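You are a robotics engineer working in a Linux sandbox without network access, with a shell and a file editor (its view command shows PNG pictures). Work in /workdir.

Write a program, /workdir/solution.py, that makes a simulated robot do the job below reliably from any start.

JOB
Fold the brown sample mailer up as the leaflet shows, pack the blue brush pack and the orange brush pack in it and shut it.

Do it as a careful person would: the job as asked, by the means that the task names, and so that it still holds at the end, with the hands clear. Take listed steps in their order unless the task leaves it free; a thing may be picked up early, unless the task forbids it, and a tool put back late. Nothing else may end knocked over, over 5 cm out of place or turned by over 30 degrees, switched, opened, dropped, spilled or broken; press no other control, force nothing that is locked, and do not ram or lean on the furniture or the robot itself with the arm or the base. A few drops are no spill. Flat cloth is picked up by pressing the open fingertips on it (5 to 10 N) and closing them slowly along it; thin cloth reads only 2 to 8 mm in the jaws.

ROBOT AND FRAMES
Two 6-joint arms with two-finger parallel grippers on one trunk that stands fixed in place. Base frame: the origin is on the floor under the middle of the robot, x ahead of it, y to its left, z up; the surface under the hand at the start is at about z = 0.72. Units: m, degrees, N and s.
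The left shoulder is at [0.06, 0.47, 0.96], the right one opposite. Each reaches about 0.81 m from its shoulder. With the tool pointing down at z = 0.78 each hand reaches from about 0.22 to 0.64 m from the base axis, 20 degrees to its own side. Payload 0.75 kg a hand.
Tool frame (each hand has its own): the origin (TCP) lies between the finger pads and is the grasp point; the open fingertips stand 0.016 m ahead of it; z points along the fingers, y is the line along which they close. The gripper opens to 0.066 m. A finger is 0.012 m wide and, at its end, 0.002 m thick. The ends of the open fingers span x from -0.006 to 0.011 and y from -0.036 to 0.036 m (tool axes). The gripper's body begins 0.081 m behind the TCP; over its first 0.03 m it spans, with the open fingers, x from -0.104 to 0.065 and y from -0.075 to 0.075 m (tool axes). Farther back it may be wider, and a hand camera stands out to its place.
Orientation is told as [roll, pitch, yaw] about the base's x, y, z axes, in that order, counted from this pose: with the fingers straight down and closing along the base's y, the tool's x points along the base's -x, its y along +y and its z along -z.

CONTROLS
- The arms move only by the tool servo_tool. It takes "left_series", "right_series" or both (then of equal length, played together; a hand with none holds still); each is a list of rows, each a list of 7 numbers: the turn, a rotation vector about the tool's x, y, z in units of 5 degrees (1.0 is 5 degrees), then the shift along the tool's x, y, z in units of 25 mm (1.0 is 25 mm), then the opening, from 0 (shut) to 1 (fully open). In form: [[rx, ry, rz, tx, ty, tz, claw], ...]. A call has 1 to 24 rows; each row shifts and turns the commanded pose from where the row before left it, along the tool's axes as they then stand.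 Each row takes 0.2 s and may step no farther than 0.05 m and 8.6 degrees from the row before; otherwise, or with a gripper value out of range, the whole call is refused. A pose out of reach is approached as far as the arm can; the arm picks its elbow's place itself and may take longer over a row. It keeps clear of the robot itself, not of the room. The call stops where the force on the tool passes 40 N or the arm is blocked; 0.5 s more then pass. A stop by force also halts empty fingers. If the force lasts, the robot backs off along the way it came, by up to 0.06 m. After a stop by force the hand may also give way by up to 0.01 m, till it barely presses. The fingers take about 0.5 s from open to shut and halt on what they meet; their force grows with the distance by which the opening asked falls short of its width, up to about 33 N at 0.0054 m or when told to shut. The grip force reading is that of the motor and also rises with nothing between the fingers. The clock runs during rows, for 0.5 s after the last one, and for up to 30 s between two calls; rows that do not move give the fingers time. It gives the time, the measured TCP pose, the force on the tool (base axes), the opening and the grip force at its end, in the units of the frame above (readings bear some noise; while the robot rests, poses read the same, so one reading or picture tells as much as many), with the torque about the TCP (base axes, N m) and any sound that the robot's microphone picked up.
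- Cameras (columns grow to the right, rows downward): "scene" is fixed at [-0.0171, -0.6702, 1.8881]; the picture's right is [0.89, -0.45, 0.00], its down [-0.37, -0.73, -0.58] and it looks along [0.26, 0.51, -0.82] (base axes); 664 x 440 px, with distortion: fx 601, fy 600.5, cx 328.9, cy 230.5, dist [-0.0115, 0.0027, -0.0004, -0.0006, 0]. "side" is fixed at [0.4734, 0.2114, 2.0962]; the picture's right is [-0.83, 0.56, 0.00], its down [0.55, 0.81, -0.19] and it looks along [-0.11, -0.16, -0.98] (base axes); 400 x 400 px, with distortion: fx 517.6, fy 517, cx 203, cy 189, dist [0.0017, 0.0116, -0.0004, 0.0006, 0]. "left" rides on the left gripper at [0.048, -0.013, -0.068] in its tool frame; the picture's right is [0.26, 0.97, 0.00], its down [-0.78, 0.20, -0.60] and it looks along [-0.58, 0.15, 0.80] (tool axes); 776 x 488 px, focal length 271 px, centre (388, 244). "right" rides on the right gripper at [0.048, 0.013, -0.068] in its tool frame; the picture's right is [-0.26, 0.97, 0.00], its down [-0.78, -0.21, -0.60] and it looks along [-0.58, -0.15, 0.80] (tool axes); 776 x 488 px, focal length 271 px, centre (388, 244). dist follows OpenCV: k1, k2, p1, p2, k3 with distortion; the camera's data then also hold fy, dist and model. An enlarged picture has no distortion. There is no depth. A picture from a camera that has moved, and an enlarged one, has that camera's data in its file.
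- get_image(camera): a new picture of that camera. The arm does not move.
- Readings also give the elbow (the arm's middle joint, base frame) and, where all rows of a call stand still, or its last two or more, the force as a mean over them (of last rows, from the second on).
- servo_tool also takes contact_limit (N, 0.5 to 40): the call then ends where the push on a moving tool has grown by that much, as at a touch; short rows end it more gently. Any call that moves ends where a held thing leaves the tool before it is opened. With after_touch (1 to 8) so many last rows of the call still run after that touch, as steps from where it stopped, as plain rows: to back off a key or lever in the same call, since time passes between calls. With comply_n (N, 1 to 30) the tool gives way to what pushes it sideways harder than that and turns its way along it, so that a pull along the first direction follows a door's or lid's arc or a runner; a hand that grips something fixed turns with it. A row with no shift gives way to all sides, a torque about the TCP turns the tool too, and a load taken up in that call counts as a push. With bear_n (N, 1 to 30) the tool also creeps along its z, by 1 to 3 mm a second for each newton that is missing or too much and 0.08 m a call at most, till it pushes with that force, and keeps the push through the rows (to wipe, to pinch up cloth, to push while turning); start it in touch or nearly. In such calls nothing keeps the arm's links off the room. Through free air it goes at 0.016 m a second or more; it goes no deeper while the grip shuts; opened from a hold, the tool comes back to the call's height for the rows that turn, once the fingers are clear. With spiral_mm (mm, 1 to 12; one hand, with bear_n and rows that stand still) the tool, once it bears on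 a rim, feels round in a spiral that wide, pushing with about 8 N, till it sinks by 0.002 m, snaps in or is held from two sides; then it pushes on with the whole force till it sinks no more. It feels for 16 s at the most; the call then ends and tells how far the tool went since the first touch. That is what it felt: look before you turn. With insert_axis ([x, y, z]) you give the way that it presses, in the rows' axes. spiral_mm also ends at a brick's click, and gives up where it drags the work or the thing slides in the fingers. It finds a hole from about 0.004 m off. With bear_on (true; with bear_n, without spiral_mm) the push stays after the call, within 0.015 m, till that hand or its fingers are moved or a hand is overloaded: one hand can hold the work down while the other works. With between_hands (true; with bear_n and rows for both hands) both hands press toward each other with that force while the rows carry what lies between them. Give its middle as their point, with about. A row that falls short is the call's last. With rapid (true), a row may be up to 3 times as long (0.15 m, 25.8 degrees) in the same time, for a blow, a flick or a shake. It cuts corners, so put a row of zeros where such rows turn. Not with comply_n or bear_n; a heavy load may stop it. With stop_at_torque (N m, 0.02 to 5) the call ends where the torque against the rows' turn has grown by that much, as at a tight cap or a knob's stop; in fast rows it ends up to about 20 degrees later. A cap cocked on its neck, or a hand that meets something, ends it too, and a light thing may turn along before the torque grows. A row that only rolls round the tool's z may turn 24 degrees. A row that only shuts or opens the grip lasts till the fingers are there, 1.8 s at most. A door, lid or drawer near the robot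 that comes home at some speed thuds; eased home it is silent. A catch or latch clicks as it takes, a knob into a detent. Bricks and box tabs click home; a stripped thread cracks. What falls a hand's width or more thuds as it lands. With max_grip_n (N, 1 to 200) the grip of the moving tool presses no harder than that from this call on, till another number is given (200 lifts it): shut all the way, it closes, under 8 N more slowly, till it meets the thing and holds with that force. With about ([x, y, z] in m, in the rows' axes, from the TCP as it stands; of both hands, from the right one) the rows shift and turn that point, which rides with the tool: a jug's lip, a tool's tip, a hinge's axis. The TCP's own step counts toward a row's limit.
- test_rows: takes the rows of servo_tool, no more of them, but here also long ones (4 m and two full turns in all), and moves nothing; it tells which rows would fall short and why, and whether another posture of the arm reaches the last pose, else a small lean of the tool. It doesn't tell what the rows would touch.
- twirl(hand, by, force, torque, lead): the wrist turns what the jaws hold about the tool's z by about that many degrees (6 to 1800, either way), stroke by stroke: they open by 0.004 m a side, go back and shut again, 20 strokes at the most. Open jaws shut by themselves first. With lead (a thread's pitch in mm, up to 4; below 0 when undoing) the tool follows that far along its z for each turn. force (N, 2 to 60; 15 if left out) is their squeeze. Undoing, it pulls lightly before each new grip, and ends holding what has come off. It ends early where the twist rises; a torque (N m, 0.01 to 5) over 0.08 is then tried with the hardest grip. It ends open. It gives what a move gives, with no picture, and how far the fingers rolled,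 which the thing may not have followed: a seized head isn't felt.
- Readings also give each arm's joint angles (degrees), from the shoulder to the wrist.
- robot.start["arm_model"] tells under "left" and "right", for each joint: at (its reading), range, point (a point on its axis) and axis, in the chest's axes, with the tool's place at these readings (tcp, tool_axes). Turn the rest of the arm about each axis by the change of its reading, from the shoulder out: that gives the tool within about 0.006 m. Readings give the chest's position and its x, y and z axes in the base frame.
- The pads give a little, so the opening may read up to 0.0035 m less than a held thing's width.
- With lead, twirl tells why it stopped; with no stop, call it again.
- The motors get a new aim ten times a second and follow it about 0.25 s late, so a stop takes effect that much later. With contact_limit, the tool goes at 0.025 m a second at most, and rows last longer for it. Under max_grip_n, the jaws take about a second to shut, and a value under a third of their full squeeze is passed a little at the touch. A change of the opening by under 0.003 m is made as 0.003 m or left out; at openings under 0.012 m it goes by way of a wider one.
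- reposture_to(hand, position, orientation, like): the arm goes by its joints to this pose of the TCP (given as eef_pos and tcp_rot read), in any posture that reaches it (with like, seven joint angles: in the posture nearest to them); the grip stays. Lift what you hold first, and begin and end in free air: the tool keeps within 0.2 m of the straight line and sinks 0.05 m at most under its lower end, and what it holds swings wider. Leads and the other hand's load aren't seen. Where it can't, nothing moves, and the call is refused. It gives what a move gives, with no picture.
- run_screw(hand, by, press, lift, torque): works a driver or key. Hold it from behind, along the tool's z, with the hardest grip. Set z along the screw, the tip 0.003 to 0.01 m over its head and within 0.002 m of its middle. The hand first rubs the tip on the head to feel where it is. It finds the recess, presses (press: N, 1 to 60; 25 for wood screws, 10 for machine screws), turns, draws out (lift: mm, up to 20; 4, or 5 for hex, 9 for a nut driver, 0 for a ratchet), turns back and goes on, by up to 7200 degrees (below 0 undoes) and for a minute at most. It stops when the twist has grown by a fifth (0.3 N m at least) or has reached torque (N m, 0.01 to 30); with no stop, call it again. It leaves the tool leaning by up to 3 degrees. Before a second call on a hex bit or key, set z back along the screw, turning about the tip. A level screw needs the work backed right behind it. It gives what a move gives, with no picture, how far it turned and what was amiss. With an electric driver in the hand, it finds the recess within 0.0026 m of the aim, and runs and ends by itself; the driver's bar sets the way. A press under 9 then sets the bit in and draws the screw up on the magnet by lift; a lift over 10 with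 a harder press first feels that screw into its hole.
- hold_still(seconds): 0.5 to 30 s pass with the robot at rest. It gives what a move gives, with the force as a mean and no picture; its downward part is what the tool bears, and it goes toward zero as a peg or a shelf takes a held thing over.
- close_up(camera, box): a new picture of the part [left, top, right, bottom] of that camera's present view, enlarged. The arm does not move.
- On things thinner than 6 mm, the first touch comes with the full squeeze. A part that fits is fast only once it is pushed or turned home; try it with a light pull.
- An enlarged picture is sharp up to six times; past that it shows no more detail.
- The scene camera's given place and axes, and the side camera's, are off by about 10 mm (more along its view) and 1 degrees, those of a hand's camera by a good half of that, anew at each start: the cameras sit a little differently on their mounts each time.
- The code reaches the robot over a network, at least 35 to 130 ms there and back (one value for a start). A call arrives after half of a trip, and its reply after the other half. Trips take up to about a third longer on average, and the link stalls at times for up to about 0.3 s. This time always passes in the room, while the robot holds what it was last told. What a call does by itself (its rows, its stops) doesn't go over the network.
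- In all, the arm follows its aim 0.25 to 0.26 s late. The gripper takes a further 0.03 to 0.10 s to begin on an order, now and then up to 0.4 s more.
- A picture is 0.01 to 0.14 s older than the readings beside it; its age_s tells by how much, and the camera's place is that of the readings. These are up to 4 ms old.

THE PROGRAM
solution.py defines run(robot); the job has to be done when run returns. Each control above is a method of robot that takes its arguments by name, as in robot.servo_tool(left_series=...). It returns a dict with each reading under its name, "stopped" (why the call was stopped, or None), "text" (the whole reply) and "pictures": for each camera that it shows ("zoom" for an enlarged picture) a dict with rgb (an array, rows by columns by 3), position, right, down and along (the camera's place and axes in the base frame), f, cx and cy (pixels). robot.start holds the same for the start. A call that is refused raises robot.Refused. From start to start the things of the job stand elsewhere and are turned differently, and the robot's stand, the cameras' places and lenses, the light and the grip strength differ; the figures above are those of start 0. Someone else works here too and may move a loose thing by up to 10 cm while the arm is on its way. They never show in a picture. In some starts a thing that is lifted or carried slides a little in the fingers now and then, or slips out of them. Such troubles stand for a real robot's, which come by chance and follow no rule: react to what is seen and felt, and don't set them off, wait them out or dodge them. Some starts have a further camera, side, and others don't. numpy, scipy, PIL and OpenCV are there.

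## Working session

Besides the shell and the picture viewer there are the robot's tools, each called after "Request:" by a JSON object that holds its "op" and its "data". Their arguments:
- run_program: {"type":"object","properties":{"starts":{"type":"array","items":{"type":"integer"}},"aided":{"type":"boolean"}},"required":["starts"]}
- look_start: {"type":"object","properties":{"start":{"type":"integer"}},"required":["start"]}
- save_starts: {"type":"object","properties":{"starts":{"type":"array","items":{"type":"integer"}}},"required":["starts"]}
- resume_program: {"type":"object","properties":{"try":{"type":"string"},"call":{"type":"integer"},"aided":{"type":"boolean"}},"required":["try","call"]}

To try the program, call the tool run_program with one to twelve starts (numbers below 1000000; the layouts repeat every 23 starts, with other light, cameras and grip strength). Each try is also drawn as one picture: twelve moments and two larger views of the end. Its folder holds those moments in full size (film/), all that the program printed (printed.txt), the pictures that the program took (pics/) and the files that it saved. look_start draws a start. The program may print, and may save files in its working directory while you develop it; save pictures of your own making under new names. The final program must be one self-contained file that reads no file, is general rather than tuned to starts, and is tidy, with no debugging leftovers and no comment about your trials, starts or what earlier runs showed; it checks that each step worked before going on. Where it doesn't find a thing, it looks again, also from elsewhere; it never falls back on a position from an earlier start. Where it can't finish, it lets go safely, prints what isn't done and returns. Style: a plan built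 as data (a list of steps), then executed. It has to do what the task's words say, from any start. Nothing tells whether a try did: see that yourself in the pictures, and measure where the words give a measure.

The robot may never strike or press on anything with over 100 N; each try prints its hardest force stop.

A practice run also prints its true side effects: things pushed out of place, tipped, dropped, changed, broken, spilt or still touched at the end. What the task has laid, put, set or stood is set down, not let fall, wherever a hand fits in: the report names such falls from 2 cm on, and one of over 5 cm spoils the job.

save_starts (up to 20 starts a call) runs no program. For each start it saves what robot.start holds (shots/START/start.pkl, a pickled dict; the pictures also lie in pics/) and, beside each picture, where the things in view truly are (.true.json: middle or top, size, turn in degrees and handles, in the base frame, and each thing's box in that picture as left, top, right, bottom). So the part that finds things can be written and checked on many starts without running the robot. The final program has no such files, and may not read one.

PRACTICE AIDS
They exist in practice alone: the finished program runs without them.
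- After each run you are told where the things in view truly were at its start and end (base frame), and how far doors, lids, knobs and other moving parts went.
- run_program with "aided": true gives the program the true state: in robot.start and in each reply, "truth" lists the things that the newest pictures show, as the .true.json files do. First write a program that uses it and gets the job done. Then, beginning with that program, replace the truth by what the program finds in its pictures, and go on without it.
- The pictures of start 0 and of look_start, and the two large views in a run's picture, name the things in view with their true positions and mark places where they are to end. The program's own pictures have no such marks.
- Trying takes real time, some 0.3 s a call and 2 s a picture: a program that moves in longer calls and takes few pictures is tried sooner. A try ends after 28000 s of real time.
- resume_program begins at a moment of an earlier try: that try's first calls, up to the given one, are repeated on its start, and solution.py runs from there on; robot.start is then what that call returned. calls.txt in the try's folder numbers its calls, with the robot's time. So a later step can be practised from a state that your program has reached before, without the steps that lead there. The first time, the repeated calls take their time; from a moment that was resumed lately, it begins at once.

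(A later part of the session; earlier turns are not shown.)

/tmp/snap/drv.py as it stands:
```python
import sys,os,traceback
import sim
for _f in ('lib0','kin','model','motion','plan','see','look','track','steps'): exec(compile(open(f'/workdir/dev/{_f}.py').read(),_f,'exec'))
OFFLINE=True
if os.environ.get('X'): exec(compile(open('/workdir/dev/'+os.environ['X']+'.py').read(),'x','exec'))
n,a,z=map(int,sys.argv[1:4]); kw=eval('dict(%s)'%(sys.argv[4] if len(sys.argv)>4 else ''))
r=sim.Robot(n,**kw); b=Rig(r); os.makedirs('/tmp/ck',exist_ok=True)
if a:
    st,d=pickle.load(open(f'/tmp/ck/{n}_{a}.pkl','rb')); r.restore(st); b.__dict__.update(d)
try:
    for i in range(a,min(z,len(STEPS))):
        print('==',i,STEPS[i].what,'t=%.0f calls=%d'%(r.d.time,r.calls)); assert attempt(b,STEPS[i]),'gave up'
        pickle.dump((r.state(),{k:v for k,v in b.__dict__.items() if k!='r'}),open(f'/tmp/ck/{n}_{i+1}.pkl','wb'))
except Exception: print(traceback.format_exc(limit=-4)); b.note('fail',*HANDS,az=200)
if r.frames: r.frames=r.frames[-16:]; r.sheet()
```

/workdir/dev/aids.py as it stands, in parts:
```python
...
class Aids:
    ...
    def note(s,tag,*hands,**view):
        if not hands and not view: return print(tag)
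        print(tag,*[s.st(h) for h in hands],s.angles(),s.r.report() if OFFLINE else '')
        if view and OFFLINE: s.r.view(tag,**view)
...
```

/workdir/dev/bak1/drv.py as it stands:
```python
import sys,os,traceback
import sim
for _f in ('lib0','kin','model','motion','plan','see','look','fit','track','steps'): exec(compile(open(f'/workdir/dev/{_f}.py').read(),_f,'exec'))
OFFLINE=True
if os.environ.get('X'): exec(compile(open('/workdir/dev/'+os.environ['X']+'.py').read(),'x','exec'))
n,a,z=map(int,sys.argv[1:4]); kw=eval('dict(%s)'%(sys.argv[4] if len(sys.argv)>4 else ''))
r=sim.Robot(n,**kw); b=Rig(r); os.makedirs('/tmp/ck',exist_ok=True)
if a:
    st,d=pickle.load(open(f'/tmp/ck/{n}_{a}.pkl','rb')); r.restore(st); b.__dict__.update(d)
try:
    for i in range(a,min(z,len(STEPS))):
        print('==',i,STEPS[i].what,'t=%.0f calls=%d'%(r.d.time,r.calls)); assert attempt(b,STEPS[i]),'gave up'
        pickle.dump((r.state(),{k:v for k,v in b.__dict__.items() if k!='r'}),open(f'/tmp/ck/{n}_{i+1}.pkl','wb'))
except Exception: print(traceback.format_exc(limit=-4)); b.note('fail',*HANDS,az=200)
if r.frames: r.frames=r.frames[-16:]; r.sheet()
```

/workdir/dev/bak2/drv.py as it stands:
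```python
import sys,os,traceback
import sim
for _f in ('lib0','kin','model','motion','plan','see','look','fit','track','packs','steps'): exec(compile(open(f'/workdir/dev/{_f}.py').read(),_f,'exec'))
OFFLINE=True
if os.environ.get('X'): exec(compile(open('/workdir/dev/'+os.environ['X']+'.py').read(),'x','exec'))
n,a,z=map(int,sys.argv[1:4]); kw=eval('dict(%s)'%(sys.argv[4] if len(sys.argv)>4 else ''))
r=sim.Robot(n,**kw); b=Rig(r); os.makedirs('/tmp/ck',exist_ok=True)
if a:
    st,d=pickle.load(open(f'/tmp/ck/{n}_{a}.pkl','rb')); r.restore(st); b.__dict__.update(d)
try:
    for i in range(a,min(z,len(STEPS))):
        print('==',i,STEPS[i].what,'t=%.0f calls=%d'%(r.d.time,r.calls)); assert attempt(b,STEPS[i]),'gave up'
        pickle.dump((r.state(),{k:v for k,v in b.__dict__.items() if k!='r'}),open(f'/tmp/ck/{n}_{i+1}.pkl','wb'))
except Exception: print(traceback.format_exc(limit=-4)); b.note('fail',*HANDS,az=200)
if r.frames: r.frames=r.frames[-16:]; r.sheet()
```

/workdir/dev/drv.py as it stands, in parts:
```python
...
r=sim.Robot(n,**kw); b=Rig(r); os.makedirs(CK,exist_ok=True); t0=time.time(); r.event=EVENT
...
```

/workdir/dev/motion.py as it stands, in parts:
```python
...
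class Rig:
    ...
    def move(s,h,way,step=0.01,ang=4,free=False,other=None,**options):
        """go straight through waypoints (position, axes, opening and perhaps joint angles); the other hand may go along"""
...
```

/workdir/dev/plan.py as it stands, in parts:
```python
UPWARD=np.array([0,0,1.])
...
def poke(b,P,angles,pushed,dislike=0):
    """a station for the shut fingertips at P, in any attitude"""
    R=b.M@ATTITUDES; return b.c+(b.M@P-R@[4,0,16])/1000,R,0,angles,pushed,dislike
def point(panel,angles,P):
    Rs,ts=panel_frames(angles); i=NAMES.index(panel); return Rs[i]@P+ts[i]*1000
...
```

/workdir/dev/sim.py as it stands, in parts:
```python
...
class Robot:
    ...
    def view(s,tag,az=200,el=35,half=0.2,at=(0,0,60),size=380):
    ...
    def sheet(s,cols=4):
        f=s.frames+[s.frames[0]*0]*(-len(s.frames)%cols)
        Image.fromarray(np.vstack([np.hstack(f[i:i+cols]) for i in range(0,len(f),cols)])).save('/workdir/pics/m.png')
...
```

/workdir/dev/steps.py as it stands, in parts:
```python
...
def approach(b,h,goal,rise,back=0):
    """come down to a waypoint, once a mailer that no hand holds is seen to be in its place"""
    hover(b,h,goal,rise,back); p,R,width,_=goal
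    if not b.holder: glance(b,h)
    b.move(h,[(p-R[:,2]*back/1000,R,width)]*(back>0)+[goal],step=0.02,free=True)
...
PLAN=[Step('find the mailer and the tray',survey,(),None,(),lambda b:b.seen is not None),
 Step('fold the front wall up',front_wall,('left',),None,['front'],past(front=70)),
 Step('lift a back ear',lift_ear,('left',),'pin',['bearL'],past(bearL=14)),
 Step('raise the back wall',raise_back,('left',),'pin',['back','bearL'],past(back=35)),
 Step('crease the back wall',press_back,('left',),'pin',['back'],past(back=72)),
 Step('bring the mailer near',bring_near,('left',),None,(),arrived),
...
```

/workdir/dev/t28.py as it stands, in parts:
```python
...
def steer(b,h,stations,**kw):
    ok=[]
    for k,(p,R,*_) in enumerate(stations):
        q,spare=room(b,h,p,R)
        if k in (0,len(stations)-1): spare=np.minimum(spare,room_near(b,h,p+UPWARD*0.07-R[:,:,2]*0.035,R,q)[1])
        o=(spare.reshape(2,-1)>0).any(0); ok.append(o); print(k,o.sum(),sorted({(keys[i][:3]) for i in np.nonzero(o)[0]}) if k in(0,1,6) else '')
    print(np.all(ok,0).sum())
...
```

```bash
cd /workdir/dev; awk '/^== 5/{f=1} f' /tmp/out/2.txt | cut -c1-260 | head -30; cat f.sh; cat drv.py | head -80
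```

```text
== 5 bring the mailer near t=208 calls=109 real 39
   steer 12 (13,116,89) (12,75,66) (20,14,69)
   travel left 4 6 [35. 57.]
front gripped l[-61  55  44] F[-2  3  8] w3 front=83 back=81 |m [-4 -1] 0 t0 R.tipp>innerR:6 R.tipm>innerR:10 L.tipp>front:24 L.tipm>front:26
carried to [  0.375   0.2   -26.002] l[-54  56  44] F[-1  0  0] w3 front=88 back=77 lid=-1 bearL=9 |m [-2  0] -0 t0 L.tipp>front:34 L.tipm>front:30
== 6 turn the right back ear in t=228 calls=120 real 45
   steer 68 (48,-78,49) (48,-110,111) (56,-115,91) (56,-115,56) (56,-115,56) (56,-115,91)
   travel right 3 2 [293.  21.]
start r[  80 -158   48] F[0 0 0] w0  |m [0 0] 0 t0 L.tipp>front:24 L.tipm>front:24
  ! stopped: force
   Short Short force [('turn_ear', 216), ('move', 97), ('send', 81)]
stopped l[-53  57  44] F[-3  1  8] w3 r[  57 -118   30] F[  1 -11  16] w0 back=105 lid=-8 bearR=12 topR=2 |m [0 1] 0 t0 L.tipp>front:25 L.tipm>front:24 R.finp>bearR:39 L.rail>tuck:6
  stopped: force
  ! stopped: force
  while backing off: force
   travel right 3 7 [ 29. 273.]
   steer 5 (21,106,88)
front gripped l[-58  56  45] F[-2  0  6] w3 front=84 back=79 lid=-1 tuck=-1 bearR=5 topR=1 |m [-2  0] 0 t0 L.tipp>front:26 L.tipm>front:24 L.rail>tuck:3 R.finp>bearR:48 R.tipp>bearR:3
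   steer 71 (56,-101,81) (56,-101,136) (56,-115,91) (56,-115,56) (56,-115,56) (48,-110,55)
   travel right 3 2 [273.  19.]
start r[  80 -158   48] F[0 0 0] w0 front=88 |m [0 0] 0 t0 L.tipp>front:25 L.tipm>front:22
  ! stopped: force
   Short Short force [('turn_ear', 216), ('move', 97), ('send', 81)]
stopped l[-53  57  45] F[-3  2 12] w3 r[  58 -118   23] F[  1 -12  11] w0 back=105 lid=-7 bearR=13 |m [0 1] -0 t0 L.tipp>front:25 L.tipm>front:22 R.finp>bearR:34 L.rail>tuck:2
  stopped: force
  ! stopped: force
  while backing off: force
   travel right 3 2 [ 22. 266.]
   steer 5 (21,106,88)
front gripped l[-58  56  45] F[-2  0  6] w3 front=84 back=79 lid=-1 bearR=6 |m [-2  0] 0 t0 L.tipp>front:25 L.tipm>front:24 L.rail>tuck:4 R.finp>bearR:42 R.tipp>bearR:1
#!/bin/bash
# f.sh layout from to : run offline, condensed
python3 drv.py $1 $2 $3 "mu_f=0.9,mu_c=0.7,mu_t=0.8" > /tmp/o$1.txt 2>&1; grep -v "travel" /tmp/o$1.txt | sed 's/[LR].tip[pm]>front:[0-9]* *//g' | cut -c1-${W:-200}
import sys,os,traceback,time
import sim
for _f in ('lib0','kin','model','motion','plan','see','look','fit','track','packs','steps','aids'): exec(compile(open(f'/workdir/dev/{_f}.py').read(),_f,'exec'))
OFFLINE=True; EYES=os.environ.get('E'); CK=os.environ.get('CK','/tmp/ck'+'e'*bool(EYES)); EVENT=None
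for _f in ['off']*(not EYES)+os.environ.get('X','').split(): exec(compile(open(f'/workdir/dev/{_f}.py').read(),_f,'exec'))
n,a,z=map(int,sys.argv[1:4]); kw=eval('dict(%s)'%(sys.argv[4] if len(sys.argv)>4 else ''))
r=sim.Robot(n,**kw); b=Rig(r); os.makedirs(CK,exist_ok=True); t0=time.time(); r.event=EVENT
if a:
    st,d=pickle.load(open(f'{CK}/{n}_{a}.pkl','rb')); r.restore(st); b.__dict__.update(d); b.seen=state_of(b)
try:
    for i in range(a,min(z,len(PLAN))):
        b.tag=i; print('==',i,PLAN[i].what,'t=%.0f calls=%d real %.0f'%(r.d.time,r.calls,time.time()-t0),flush=True); assert attempt(b,PLAN[i]),'gave up'
        if not os.environ.get('NOSAVE'): pickle.dump((r.state(),{k:v for k,v in b.__dict__.items() if k!='r'}),open(f'{CK}/{n}_{i+1}.pkl','wb'))
except Exception: print(traceback.format_exc(limit=-4)); b.note('fail',*HANDS,az=200)
if r.frames: r.frames=r.frames[-16:]; r.sheet()
```

```bash
cd /workdir; for s in 25 27; do awk '/shut the lid/{f=1} f' runs/056_start$s/log.txt | cut -c1-200 | head -20; done; cd dev; awk '/^== 19/{f=1} /^== 22/{f=0} f' /tmp/out/6.txt | cut -c1-200 | grep -v steer
```

```text
== 21 shut the lid 964.2 491 real 2376
  ! stops so far: 1, the hardest at 41 N
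  ! stops so far: 1, the hardest at 41 N
   travel right 3 2 [ 20. 268.]
  ! stops so far: 1, the hardest at 41 N
  ! stops so far: 1, the hardest at 41 N
   steer 20 [37, 21, 14, 16, 17, 18, 18, 19, 19, 10, 20, 17, 14, 11] (72,57,139) (70,69,142) (61,90,90) (60,112,54) (53,93,85)
   travel left 3 7 [31. 36.]
  ! stops so far: 1, the hardest at 41 N
  ! stops so far: 1, the hardest at 41 N
  ! stops so far: 1, the hardest at 41 N
  ! stops so far: 1, the hardest at 41 N
vee l[ 43  46 158] F[ 3 -1 -1] w56 back=90 lid=2 tuck=62 wingR=87 |m [ 3 -5] 2 t0 
  ! stops so far: 1, the hardest at 41 N
shut6 l[  3  44 136] F[3 1 2] w44 back=91 lid=22 tuck=106 |m [ 0 -6] 2 t0 
  ! stops so far: 1, the hardest at 41 N
shut8 l[-14  43 110] F[-2  0  6] w37 lid=42 tuck=127 |m [-3 -7] 2 t0 
  ! stops so far: 1, the hardest at 41 N
shut10 l[-24  42  87] F[ 1 -1  0] w38 lid=61 tuck=126 wingR=88 |m [ 0 -6] 2 t0 
  ! stops so far: 1, the hardest at 41 N
== 21 shut the lid 938.3 449 real 2134
   travel right 3 2 [ 21. 272.]
   steer 20 [38, 21, 14, 16, 17, 18, 18, 19, 19, 10, 20, 17, 14, 11] (72,57,139) (70,69,142) (61,90,90) (60,112,54) (53,93,85)
vee l[ 43  45 156] F[ 5 -1 -2] w55 back=90 lid=2 tuck=67 wingR=89 |m [ 2 -4] 2 t0 
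shut6 l[  3  44 135] F[ 4 -1  1] w44 back=91 lid=21 tuck=110 |m [-3 -4] 3 t0 
shut8 l[-12  44 110] F[ 1 -2  6] w36 lid=42 tuck=130 |m [-9 -2] -5 t0 
shut10 l[-23  43  87] F[1 0 0] w36 lid=61 |m [-8 -3] -5 t0 
shut12 l[-44  45  78] F[-1  0  4] w66 lid=76 tuck=101 |m [-10  -2] -3 t0 
shut14 l[-49  45  69] F[-3  0  7] w66 lid=91 tuck=88 |m [-10  -2] -3 t0 
pressed l[-49  45  69] F[1 0 8] w66  |m [-10  -2] -3 t0 
shut l[-51  45 128] F[ 2  0 -2] w66  |m [-10  -2] -3 t0 
later l[-12 -10 102] F[-2  2  1] w66  |m [0 0] 1 t0 
end 979.6 468 real 2212
== 19 fold the tuck flap t=540 calls=253 real 175
   travel right 3 13 [ 35. 241.]
   travel left 3 41 [215.  63.]
front gripped l[-58  51  52] F[-1  0  1] w3  |m [-1 -1] -0 t0 L.tipp>front:23 L.tipm>front:23
flap gripped r[ 76 -60 190] F[0 0 0] w3 front=88 |m [0 0] 0 t0 L.tipp>front:23 L.tipm>front:23 R.tipp>tuck:16 R.tipm>tuck:16
flap folded r[ 25 -53 156] F[-5  1  2] w7 front=83 back=82 lid=24 tuck=81 wingR=82 |m [15  6] 5 t0 L.tipp>front:23 L.tipm>front:27 R.tipp>tuck:42 R.tipm>tuck:32 R.finp>wingR:35
flap done r[  41 -120  207] F[0 0 0] w30 front=89 lid=14 tuck=49 wingR=83 |m [6 2] 1 t0 L.tipp>front:24 L.tipm>front:27 R.tipp>tuck:37 R.tipm>tuck:17 R.finp>wingR:22
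  not yet
flap gripped r[ 27 -60 178] F[ 0 -4  3] w3  |m [0 0] 0 t0 L.tipp>front:24 L.tipm>front:25 R.tipp>tuck:16 R.tipm>tuck:16
flap folded r[ 11 -55 150] F[-3  2  2] w10 front=84 lid=28 tuck=84 wingR=77 topR=94 innerR=87 |m [9 5] 5 t0 L.tipp>front:24 L.tipm>front:24 R.tipp>tuck:51 R.tipm>tuck:23 R.finp>wingR:51
flap done r[  18 -120  200] F[0 0 0] w30 front=88 lid=17 tuck=51 wingR=81 topR=90 innerR=90 |m [2 0] 0 t0 L.tipp>front:21 L.tipm>front:26 R.tipp>tuck:38 R.tipm>tuck:18 R.finp>wingR:23
== 20 fold the right wing t=603 calls=281 real 203
wing in r[ 51 -59 121] F[ 0 -2  1] w66 wingR=129 |m [0 0] 0 t0 L.tipp>front:24 L.tipm>front:25 R.tipp>wingR:2
wing over r[ 46 -46 119] F[ 0 -4  1] w16 lid=15 tuck=49 wingR=161 |m [0 0] 0 t0 L.tipp>front:24 L.tipm>front:24 R.tipp>wingR:3 R.tipm>lid:2
wing done r[  41 -148  160] F[0 0 0] w66 lid=12 wingR=96 |m [-1  0] 0 t0 L.tipp>front:23 L.tipm>front:24 R.tipm>lid:1 R.tipp>wingR:2
== 21 fold the left wing t=622 calls=289 real 213
   travel left 3 19 [ 41. 237.]
   travel right 3 2 [69. 34.]
side gripped r[-12 -88  49] F[ 0 -2  3] w10 front=83 lid=14 fearR=91 bearR=91 |m [0 1] 1 t0 R.finp>front:5 R.tipm>outerR:12 R.tipp>innerR:8
wing in l[ 53  60 120] F[0 3 0] w66 lid=17 tuck=50 wingL=125 bearR=90 |m [3 0] -1 t0 R.finp>front:7 R.tipm>outerR:12 R.tipp>innerR:11 L.tipm>wingL:2 R.mount>tuck:1
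wing over l[ 47  47 119] F[0 5 2] w16 back=84 lid=16 tuck=49 wingL=161 fearR=90 topR=91 |m [3 0] -1 t0 R.finp>front:5 L.tipm>wingL:3 R.tipm>outerR:12 R.tipp>innerR:10 L.tipp>lid:4
wing done l[ 43 148 161] F[0 0 0] w66 lid=12 wingL=96 bearR=89 outerR=89 |m [3 0] -1 t0 R.finp>front:5 L.tipp>lid:2 L.tipm>wingL:3 R.tipm>outerR:12 R.tipp>innerR:11
```

```bash
cd /workdir/dev; NOSAVE=1 W=200 ./f.sh 6 22 23 | head -12
```

```text
== 22 shut the lid t=663 calls=309 real 0
   steer 19 (79,72,-24) (69,69,-39) (61,93,-98) (60,112,-126) (53,93,-95)
vee l[ 36  45 157] F[0 0 0] w60 front=83 lid=17 |m [0 0] 0 t0 R.tipm>outerR:10 R.tipp>innerR:11 R.finp>front:12 R.mount>tuck:0 L.tipp>lid:0
shut6 l[  0  45 127] F[-2  1  2] w46 lid=50 tuck=83 |m [0 0] 0 t3 L.tipp>lid:0 L.tipm>tuck:3
shut8 l[-11  44 104] F[-1  0  1] w37 back=83 lid=68 tuck=72 topR=90 |m [16 -2] -5 t0 L.tipm>tuck:7
shut10 l[-21  45  86] F[-7  8 12] w37 lid=82 tuck=63 |m [17 -2] -5 t0 L.tipm>tuck:16
shut12 l[-38  45  77] F[1 0 1] w66 back=91 lid=79 tuck=50 |m [17 -3] -5 t0 L.tipm>tuck:9 L.tipp>lid:1
shut14 l[-37  45  70] F[0 3 7] w66 back=90 lid=90 tuck=2 |m [17 -3] -5 t0 L.tipp>lid:8 L.tipm>tuck:0
pressed l[-37  45  70] F[-1  0  7] w66  |m [17 -3] -5 t0 L.tipp>lid:7 L.tipm>tuck:1
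shut l[-37  45 129] F[0 0 0] w66 back=91 lid=61 tuck=14 |m [17 -3] -5 t0 L.tipp>lid:6 L.tipm>tuck:1
later l[-58  42 129] F[0 0 0] w66  |m [0 0] 0 t0 
  not yet
```

```bash
cd /workdir/dev; for n in 0 1 4 5 6 7 9 10 11 12 13 14; do echo "L$n: $(awk '/^== /{s=$2} s<20 && /wing[LR]=/{match($0,/wing[LR]=[-0-9]*/); printf "%s:%s:%s ", s, $1, substr($0,RSTART,RLENGTH)}' /tmp/out/$n.txt | cut -c1-250)"; done; grep -h "carried to" /tmp/out/{0,1,2,3,4,5,6,7,8,9,10,11,12,13,14,15}.txt | cut -c1-40 | paste - - - - | head -30
```

```text
L0: 6:ear:wingR=46 8:ear:wingL=-1 11:pushed:wingR=20 11:before:wingR=35 12:in:wingL=-0 12:up:wingR=70 12:raised:wingR=43 14:side:wingR=85 19:flap:wingR=82 19:flap:wingR=83 19:flap:wingR=77 19:flap:wingR=80 
L1: 6:ear:wingL=-1 6:ear:wingR=78 11:pushed:wingL=11 11:before:wingL=4 11:pushed:wingR=70 11:before:wingR=73 11:pushed:wingR=66 11:before:wingR=70 11:side:wingR=69 12:up:wingR=84 12:raised:wingR=69 14:side:wingR=84 19:flap:wingR=81 19:flap:wingR=82 19:fl
L4: 6:ear:wingR=35 8:ear:wingL=-1 11:pushed:wingR=19 11:before:wingR=28 12:in:wingL=-0 12:up:wingR=63 12:raised:wingR=38 14:side:wingR=76 14:pushed:wingR=61 14:before:wingR=76 14:stopped:wingR=91 14:front:wingR=84 14:pushed:wingR=114 14:before:wingR=84 1
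L5: 6:ear:wingR=75 11:pushed:wingL=11 11:before:wingL=5 11:pushed:wingR=65 11:before:wingR=67 12:up:wingR=83 12:raised:wingR=75 14:stopped:wingR=89 14:front:wingR=82 14:stopped:wingR=91 14:front:wingR=82 14:side:wingR=76 16:pack:wingR=77 19:flap:wingR=71
L6: 6:ear:wingR=39 8:ear:wingL=-1 11:pushed:wingR=19 11:before:wingR=31 12:in:wingL=-0 12:up:wingR=65 12:raised:wingR=40 14:side:wingR=85 19:flap:wingR=82 19:flap:wingR=83 19:flap:wingR=77 19:flap:wingR=81 
L7: 6:ear:wingR=1 8:ear:wingL=-1 12:in:wingL=-0 
L9: 6:ear:wingR=49 6:ear:wingR=45 8:ear:wingL=-1 11:pushed:wingL=-0 11:before:wingR=35 12:up:wingR=71 12:raised:wingR=43 14:side:wingR=75 19:flap:wingR=81 
L10: 6:ear:wingR=46 8:ear:wingL=-1 11:pushed:wingR=20 11:before:wingR=35 12:up:wingL=-0 12:raised:wingR=43 14:side:wingR=85 19:flap:wingR=82 19:flap:wingR=77 19:flap:wingR=81 
L11: 8:ear:wingL=-1 12:up:wingL=-0 
L12: 6:ear:wingR=35 8:ear:wingL=-1 11:pushed:wingR=19 11:before:wingR=28 12:in:wingL=-0 12:up:wingR=63 12:raised:wingR=38 14:side:wingR=84 19:flap:wingR=81 19:flap:wingR=76 19:flap:wingR=78 
L13: 6:ear:wingR=37 8:ear:wingL=-1 11:pushed:wingR=19 11:before:wingR=30 12:in:wingL=-0 12:up:wingR=65 12:raised:wingR=39 14:side:wingR=85 19:flap:wingR=82 19:flap:wingR=77 19:flap:wingR=80 
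L14: 6:ear:wingR=22 8:ear:wingL=-1 11:pushed:wingR=18 12:in:wingL=-0 12:up:wingR=22 12:raised:wingR=20 14:side:wingR=83 19:flap:wingR=79 19:flap:wingR=75 19:flap:wingR=79 
carried to [ 0.335  0.18  -2.   ] l[-50 	carried to [0.345 0.12  0.   ] l[-53  57	carried to [0.34 0.05 4.  ] l[-51  54  4	carried to [0.345 0.15  2.   ] l[-53  55
carried to [ 0.335  0.18  -2.   ] l[-49 	carried to [ 0.34  0.13 -4.  ] l[-54  56	carried to [0.34 0.06 4.  ] l[-51  57  4	carried to [0.345 0.15  2.   ] l[-55  57
carried to [ 0.335  0.24  -2.   ] l[-49 	carried to [  0.375   0.2   -26.002] l[-	carried to [ 0.335  0.23  -2.   ] l[-49 	carried to [  0.37    0.18  -24.002] l[-
carried to [ 0.335  0.18  -2.   ] l[-45 	carried to [0.345 0.12  0.   ] l[-53  57	carried to [0.34 0.05 4.  ] l[-51  54  4	carried to [0.345 0.15  2.   ] l[-54  53
carried to [ 0.335  0.18  -2.   ] l[-49 	carried to [ 0.34  0.16 -4.  ] l[-54  56	carried to [0.34 0.06 4.  ] l[-52  55  4	carried to [0.345 0.15  2.   ] l[-53  57
carried to [ 0.335  0.18  -2.   ] l[-48 	carried to [0.345 0.14  0.   ] l[-53  57	carried to [0.34 0.05 4.  ] l[-52  53  4	carried to [0.345 0.15  2.   ] l[-52  55
carried to [ 0.335  0.18  -2.   ] l[-49 	carried to [0.34 0.12 0.  ] l[-53  57  4	carried to [0.34 0.05 4.  ] l[-50  53  4	carried to [0.345 0.15  2.   ] l[-53  55
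carried to [0.365 0.19  0.   ] l[-48 -40	carried to [ 0.37  0.12 -4.  ] l[-53  57	carried to [ 0.335  0.18  -2.   ] l[-49 	carried to [0.34 0.12 0.  ] l[-53  57  4
carried to [0.34 0.05 4.  ] l[-51  54  4	carried to [0.345 0.15  2.   ] l[-56  55	carried to [ 0.335  0.18  -2.   ] l[-49 	carried to [0.345 0.12  0.   ] l[-53  57
carried to [0.34 0.05 4.  ] l[-50  55  4	carried to [0.345 0.15  2.   ] l[-53  55	carried to [ 0.335  0.2   -2.   ] l[-49 	carried to [0.345 0.2   0.   ] l[-53  56
carried to [0.34 0.06 4.  ] l[-50  55  4	carried to [0.345 0.15  2.   ] l[-52  55	carried to [ 0.335  0.18  -2.   ] l[-49 	carried to [0.345 0.12  0.   ] l[-53  57
carried to [0.34 0.05 4.  ] l[-51  53  4	carried to [0.345 0.15  2.   ] l[-53  55	carried to [ 0.335  0.18  -2.   ] l[-49 	carried to [0.345 0.12  0.   ] l[-53  57
carried to [0.34 0.05 4.  ] l[-51  54  4	carried to [0.345 0.15  2.   ] l[-53  55	carried to [ 0.335  0.18  -2.   ] l[-48 	carried to [0.345 0.12  0.   ] l[-53  57
carried to [0.34 0.05 4.  ] l[-51  54  4	carried to [0.345 0.15  2.   ] l[-53  55	carried to [ 0.335  0.18  -2.   ] l[-49 	carried to [ 0.34  0.13 -2.  ] l[-54  57
carried to [0.34 0.05 4.  ] l[-50  54  4			
```

```bash
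cd /workdir/dev; for n in 0 7; do awk '/^== 5/{f=1} /^== 7/{f=0} f' /tmp/out/$n.txt | sed 's/[LR].tip[pm]>front:[0-9]* *//g' | cut -c1-200; done;  Q=1 NOSAVE=1 W=200 ./f.sh 0 6 7
```

```text
== 5 bring the mailer near t=192 calls=100 real 32
   steer 10 (21,106,88) (20,97,91)
   travel left 3 6 [35. 54.]
front gripped l[-61  55  44] F[6 3 8] w3 front=83 back=81 |m [-3 -1] 0 t0 R.tipp>innerR:7 R.tipm>innerR:11 
carried to [0.345 0.12  0.   ] l[-53  57  44] F[ 0 -1  0] w3 front=88 back=77 lid=-1 |m [0 0] 0 t0 
== 6 turn the right back ear in t=209 calls=110 real 34
   steer 55 (56,-101,81) (56,-86,135) (56,-101,113) (32,-158,65) (56,-115,56) (56,-115,56)
start r[  80 -158   48] F[0 0 0] w0  |m [0 0] 0 t0 
  ! stopped: force
   Short Short force [('turn_ear', 216), ('move', 97), ('send', 81)]
stopped l[-53  56  44] F[-3  4  9] w3 r[  54 -127   19] F[0 0 0] w0 back=102 lid=-3 bearR=13 topR=1 |m [0 0] 0 t0 R.finp>bearR:33 L.rail>tuck:1
  stopped: force
   steer 4 (21,106,88)
front gripped l[-58  55  45] F[-1  0  0] w3 front=84 back=77 lid=-1 bearR=6 |m [-2 -1] -0 t0 L.rail>tuck:0 R.finp>bearR:9 R.tipp>bearR:1
   steer 50 (56,-86,105) (56,-86,135) (56,-115,56) (32,-158,65) (56,-115,56) (56,-115,56)
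   travel right 3 1 [254.  24.]
start r[  80 -158   48] F[0 0 0] w0 front=88 |m [0 0] -0 t0 
ear in r[ 41 -56  25] F[-1 -2  0] w0 back=56 lid=-3 bearR=146 wingR=46 |m [3 2] 1 t0 R.finp>bearR:1 R.tipp>bearR:4 R.tipm>bearR:2 R.rail>wingR:6
ear done r[  15 -140  110] F[0 0 0] w0 back=71 bearR=87 |m [3 2] 1 t0 R.tipm>bearR:2 R.tipp>bearR:1
== 5 bring the mailer near t=193 calls=99 real 34
   steer 9 (21,106,88) (20,97,91)
   travel left 3 6 [35. 54.]
front gripped l[-61  55  44] F[1 3 7] w3 front=83 back=80 |m [-4 -1] 0 t0 R.tipp>innerR:7 R.tipm>innerR:11 
carried to [0.34 0.12 0.  ] l[-53  57  44] F[-1  0  0] w3 front=88 back=77 lid=-1 |m [0 1] 0 t0 
== 6 turn the right back ear in t=210 calls=109 real 36
   steer 56 (56,-86,156) (56,-86,135) (56,-101,113) (32,-158,65) (56,-115,56) (56,-115,56)
start r[  80 -158   48] F[0 0 0] w0 topR=-0 |m [0 0] 0 t0 
ear in r[ 41 -58  27] F[-1 -2  1] w0 back=73 fearR=-1 bearR=149 wingR=1 |m [3 2] 1 t0 R.finp>bearR:1 R.tipp>bearR:3 R.tipm>bearR:2 R.rail>wingR:4 R.mount>tuck:7
ear done r[  15 -140  110] F[0 0 0] w0 back=74 bearR=89 |m [3 2] 1 t0 R.tipm>bearR:3 R.tipp>bearR:1
== 6 turn the right back ear in t=209 calls=111 real 0
   steer 55 (56,-101,81) (56,-86,135) (56,-101,113) (32,-158,65) (56,-115,56) (56,-115,56)
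     q [ 38  43 102 -71 -35  40] gap 46 edge 67 through 0 low 46
     q [ 38  53  86 -91 -43  66] gap 22 edge 21 through 0 low 22
     q [ 39  52  89 -88 -42  43] gap 18 edge 21 through 0 low 18
     q [ 41  50  92 -86 -42  21] gap 18 edge 26 through 0 low 18
     q [ 42  49  94 -83 -41  19] gap 18 edge 22 through 0 low 18
     q [ 48  46 102 -55 -32  10] gap 18 edge 22 through 0 low 18
     q [ 49  46 102 -53 -31   9] gap 14 edge 14 through 0 low 18
     q [ 56  45 104 -16 -26  15] gap 13 edge 15 through 0 low 24
     q [ 57  46 101 -16 -24  15] gap 10 edge 9 through 0 low 27
     q [ 67  53  70 -36  39  31] gap 13 edge 13 through 0 low 57
     q [ 66  55  65 -34  41  28] gap 9 edge 9 through 0 low 56
     q [ 67  52  72 -37  39  32] gap 13 edge 15 through 0 low 57
     q [ 57  46 103 -16 -25  15] gap 11 edge 12 through 0 low 25
     q [ 56  45 105 -17 -27  15] gap 18 edge 19 through 0 low 23
     q [ 54  43 108 -19 -28  15] gap 27 edge 31 through 0 low 27
     q [ 52  37 115 -22 -29  17] gap 51 edge 69 through 0 low 53
start r[  80 -158   48] F[0 0 0] w0  |m [0 0] 0 t0 
  ! stopped: force
   Short Short force [('turn_ear', 216), ('move', 97), ('send', 81)]
stopped l[-53  56  44] F[-3  4 13] w3 r[  55 -127   18] F[ 1 -3  3] w0 back=102 lid=-3 bearR=13 topR=1 |m [0 0] 0 t0 R.finp>bearR:32 L.rail>tuck:1 R.tipp>bearR:6
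  stopped: force
   steer 4 (21,106,88)
     q [  47   18  133 -138  -14  -84] gap 58 edge 64 through 0 low 82
     q [  44   19  129 -140  -20  -83] gap 50 edge 52 through 0 low 86
     q [  35   23  115 -145  -49  -77] gap 88 edge 99 through 0 low 108
front gripped l[-58  55  45] F[0 0 0] w3 front=84 back=77 lid=-1 bearR=6 |m [-2 -1] -0 t0 L.rail>tuck:0 R.finp>bearR:9 L.rail>lid:1
   steer 50 (56,-86,105) (56,-86,135) (56,-115,56) (32,-158,65) (56,-115,56) (56,-115,56)
     q [ 34  47  93 -93 -45  44] gap 44 edge 67 through 0 low 44
     q [ 39  52  89 -89 -43  44] gap 21 edge 23 through 1 low 21
     q [ 40  51  91 -86 -42  21] gap 16 edge 27 through 0 low 16
     q [ 41  50  94 -84 -41  20] gap 18 edge 25 through 0 low 18
     q [ 47  46 103 -55 -33  10] gap 18 edge 27 through 0 low 18
     q [ 54  45 107 -19 -28  16] gap 23 edge 24 through 0 low 23
     q [ 56  45 106 -17 -27  15] gap 19 edge 20 through 0 low 23
     q [ 57  45 104 -15 -26  14] gap 12 edge 13 through 0 low 24
     q [ 67  50  74 -38  38  14] gap 16 edge 17 through 0 low 57
     q [ 67  53  69 -36  40  31] gap 12 edge 11 through 0 low 57
     q [ 66  55  65 -34  41  28] gap 8 edge 8 through 0 low 55
     q [ 67  51  72 -37  38  33] gap 13 edge 15 through 0 low 57
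     q [ 57  45 103 -15 -25  14] gap 11 edge 12 through 0 low 25
     q [ 56  45 106 -16 -27  14] gap 18 edge 19 through 0 low 23
     q [ 55  43 109 -18 -29  15] gap 26 edge 31 through 0 low 27
     q [ 52  37 116 -21 -30  16] gap 51 edge 69 through 0 low 53
start r[  80 -158   48] F[0 0 0] w0 front=88 |m [0 0] -0 t0 
ear in r[ 41 -56  25] F[-1 -2  0] w0 back=55 lid=-3 bearR=146 wingR=46 |m [2 2] 1 t0 R.tipp>bearR:4 R.finp>bearR:1 R.tipm>bearR:2 R.rail>wingR:6
ear done r[  15 -140  110] F[0 0 0] w0 back=71 bearR=87 |m [2 2] 1 t0 R.tipm>bearR:2 R.tipp>bearR:2
```

```bash
cd /workdir/dev; grep -n "def view" -A22 sim.py | cut -c1-260; grep -n "def report" -A14 sim.py | cut -c1-220
```

```text
163:    def view(s,tag,az=200,el=35,half=0.2,at=(0,0,60),size=380):
164-        R=s.d.body('floor').xmat.reshape(3,3); M=ex([0,0,np.arctan2(R[1,0],R[0,0])]); c=s.d.body('floor').xpos+M@np.array(at)/1000
165-        az,el=np.radians([az,el]); e=M@np.array([np.cos(az)*np.cos(el),np.sin(az)*np.cos(el),np.sin(el)]); u=M@np.array([-np.sin(az),np.cos(az),0]); w=np.cross(e,u)
166-        im=np.full((size,size,3),255,np.uint8); zb=np.full((size,size),-9.); Y,X=np.mgrid[:size,:size]; k=size/2/half
167-        for n,v,col in s.faces():
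168-            if n in('platform','leaflet') and el<1 or n.endswith('upper'): continue
169-            q=np.stack([(v-c)@u*k+size/2,-(v-c)@w*k+size/2,(v-c)@e],1); H=ConvexHull(v)
170-            for eq in np.unique(H.equations.round(5),axis=0):
171-                if eq[:3]@e<=0.01: continue
172-                p=q[abs(v@eq[:3]+eq[3])<3e-5]
173-                if len(p)<3: continue
174-                poly=cv2.convexHull(np.round(p[:,:2]*16).astype(np.int32)); mk=np.zeros((size,size),np.uint8); cv2.fillConvexPoly(mk,poly,1,shift=4); cv2.polylines(mk,[poly],True,2,1,shift=4)
175-                nu,nw,ne=eq[:3]@u,eq[:3]@w,eq[:3]@e; i=np.nonzero(mk); z=np.clip(p[0,2]-((X[i]-p[0,0])*nu-(Y[i]-p[0,1])*nw)/k/ne,p[:,2].min(),p[:,2].max()); ok=z>zb[i]; j=(i[0][ok],i[1][ok])
176-                zb[j]=z[ok]; im[j]=np.clip(col*255*(0.8+0.4*eq[:3]@unit([-.4,.3,.85])),0,255)*np.where(mk[j]==2,0.6,1)[:,None]
177-        cv2.putText(im,tag,(3,14),0,0.45,(200,0,0),1); s.frames.append(im)
178-    def get_image(s,camera):
179-        if getattr(s,'event',None): s.event(s)
180-        mp,mR={'left':(np.array([0.0475,-0.0126,-0.0687]),ex([-0.5440,-0.4179,1.2643])),'right':(np.array([0.0475,0.0126,-0.0674]),ex([-0.4483,-0.5819,1.7593]))}[camera]
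181-        b=s.d.body(camera); R=b.xmat.reshape(3,3); Rc,pc=R@mR,b.xpos+R@mp; W,H,f=776*2,488*2,271*2; im=np.full((H,W,3),120,np.uint8); zb=np.zeros((H,W),np.float32); cx,cy=388*2+.5,244*2+.5
182-        for n,v,col in s.faces():
183-            if n in [camera+'.'+k for k in ('cam','rail','motor','mount','wrist','fore2')]: continue
184-            col=np.array((180,142,104) if n.rstrip('LR') in [k.rstrip('LR') for k in NAMES]+['tab'] else {'table':(170,166,160),'leaflet':(220,220,215),'blue':(50,90,200),'orange':(240,120,30),'platform':(110,110,110)}.get(n,(45,45,45)))
185-            q=(v-pc)@Rc
107:    def report(s):
108-        t=' '.join('%s>%s:%.0f'%(a.replace('left','L').replace('right','R'),b,v) for (a,b),v in s.hits.items() if v>0.15); s.hits={}; return t
109-    def truth(s):
110-        d=s.d; out=[]
111-        for n,nm,off in (('floor','brown sample mailer',-90),('blue','blue brush pack',0),('orange','orange brush pack',0),('tray','black sample tray',0)):
112-            b=d.body(n); R=b.xmat.reshape(3,3); out.append(dict(name=nm,centre=b.xpos.tolist(),yaw=np.degrees(np.arctan2(R[1,0],R[0,0]))+off,tilt=np.degrees(np.arccos(min(1,R[2,2])))))
113-        return out+[dict(name='brown sample mailer '+LONG[n],now=a) for n,a in zip(HINGES,np.degrees(d.qpos[s.hq]))]
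114-    def reply(s,stop):
115-        r=dict(stopped=stop,text='stopped: '+stop if stop else '',clock=s.d.time,truth=s.truth(),pictures={}); r['text']+=s.__dict__.pop('sound',''); s.calls+=1
116-        if not r['text']: r['text']='clock'
117-        for h in s.qi:
118-            q=np.degrees(s.d.qpos[s.qi[h]])-s.bias[h]; p,R=fk(h,q)
119-            r.update({h+'_eef_pos':p.tolist(),h+'_tcp_rot':R2rpy(R).tolist(),h+'_wrist_force':s.F[h].tolist(),h+'_wrist_torque':[0,0,0],h+'_grip_width':max(0,2*s.d.qpos[s.m.joint(h+'fp').qposadr[0]]),h+'_gripper_forc
120-        return r
121-    def solve(s,h,p,R,like=None):
```

View /workdir/pics/m.png

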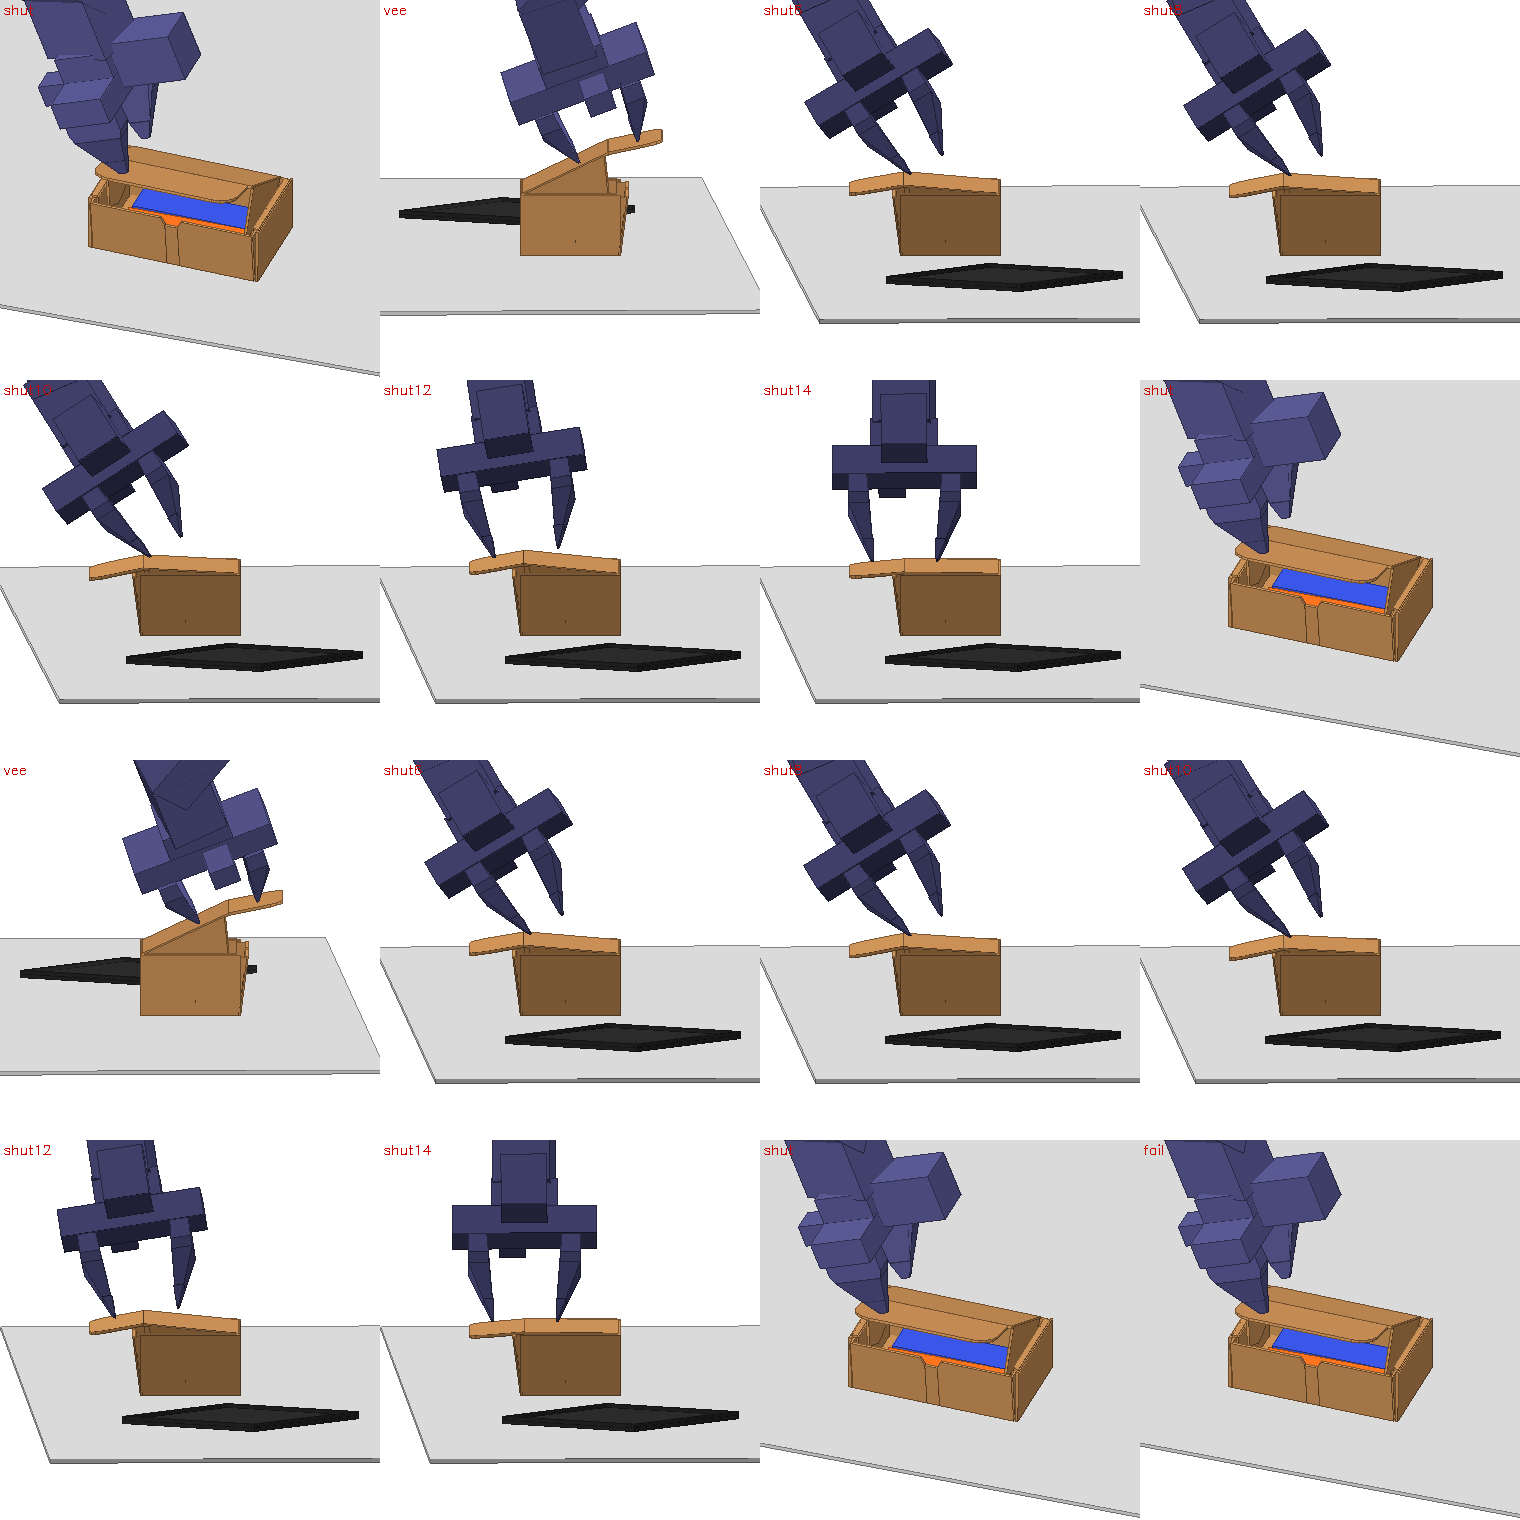

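```bash
cd /workdir/dev; cat > x10.py <<'E'
def turn_ear(b,h,wall):
    s=SIDE[h]; e=1 if wall=='back' else -1; panel=wall[0]+'ear'+h[0].upper(); start=b.ang[panel]
    def at(a,gap=0,rise=0):
        A={wall:np.interp(a,[0,50,95,150],[b.ang[wall],88,88,73 if wall=='back' else 88]),panel:a,'sway':(-10,0,9)}
        return poke(b,point(panel,A,(e*74,s*np.interp(a,[60,110],[120,129]),-4.5-gap))+UPWARD*rise,A,[panel])
    way=steer(b,h,[poke(b,np.array([e*80,s*158,48]),{},[panel]),at(start,12,4)]+[at(a) for a in np.linspace(start,157+4*min(b.attempt,2),9)]+[at(a) for a in (130,105,86)]+[at(86,14,4),poke(b,np.array([e*15,s*140,55]),{panel:86},[panel])])
    approach(b,h,way[0],60)
    for i in range(1,5):
        try: b.move(h,way[i:i+1],step=0.012,ang=6)
        finally:
            b.note('w%d'%i,h,az=-90,el=89,half=0.08,at=(60,-120,30)); b.r.view('side',az=-20,el=10,half=0.08,at=(60,-120,30))
    raise SystemExit(b.r.sheet())
PLAN[6]=PLAN[6]._replace(act=turn_ear)
E
X=x10 NOSAVE=1 ./f.sh 0 6 7 | head -12
```

```text
== 6 turn the right back ear in t=209 calls=111 real 0
   steer 55 (56,-101,81) (56,-86,135) (56,-101,113) (32,-158,65) (56,-115,56) (56,-115,56)
w1 r[  73 -120   23] F[0 0 0] w0 bearR=0 |m [0 0] 0 t0 R.finp>bearR:0
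w2 r[  63 -120   24] F[0 0 1] w0 back=89 bearR=5 |m [ 0 -1] 0 t0 R.finp>bearR:1
w3 r[  51 -120   26] F[1 0 0] w0 back=100 lid=1 bearR=12 |m [ 0 -1] 0 t0 R.finp>bearR:1
w4 r[  47 -121   26] F[ 3 -3  1] w0 front=89 back=103 lid=-5 bearR=13 topR=-0 |m [-1 -1] -0 t1 L.rail>tuck:0 R.finp>bearR:4
```

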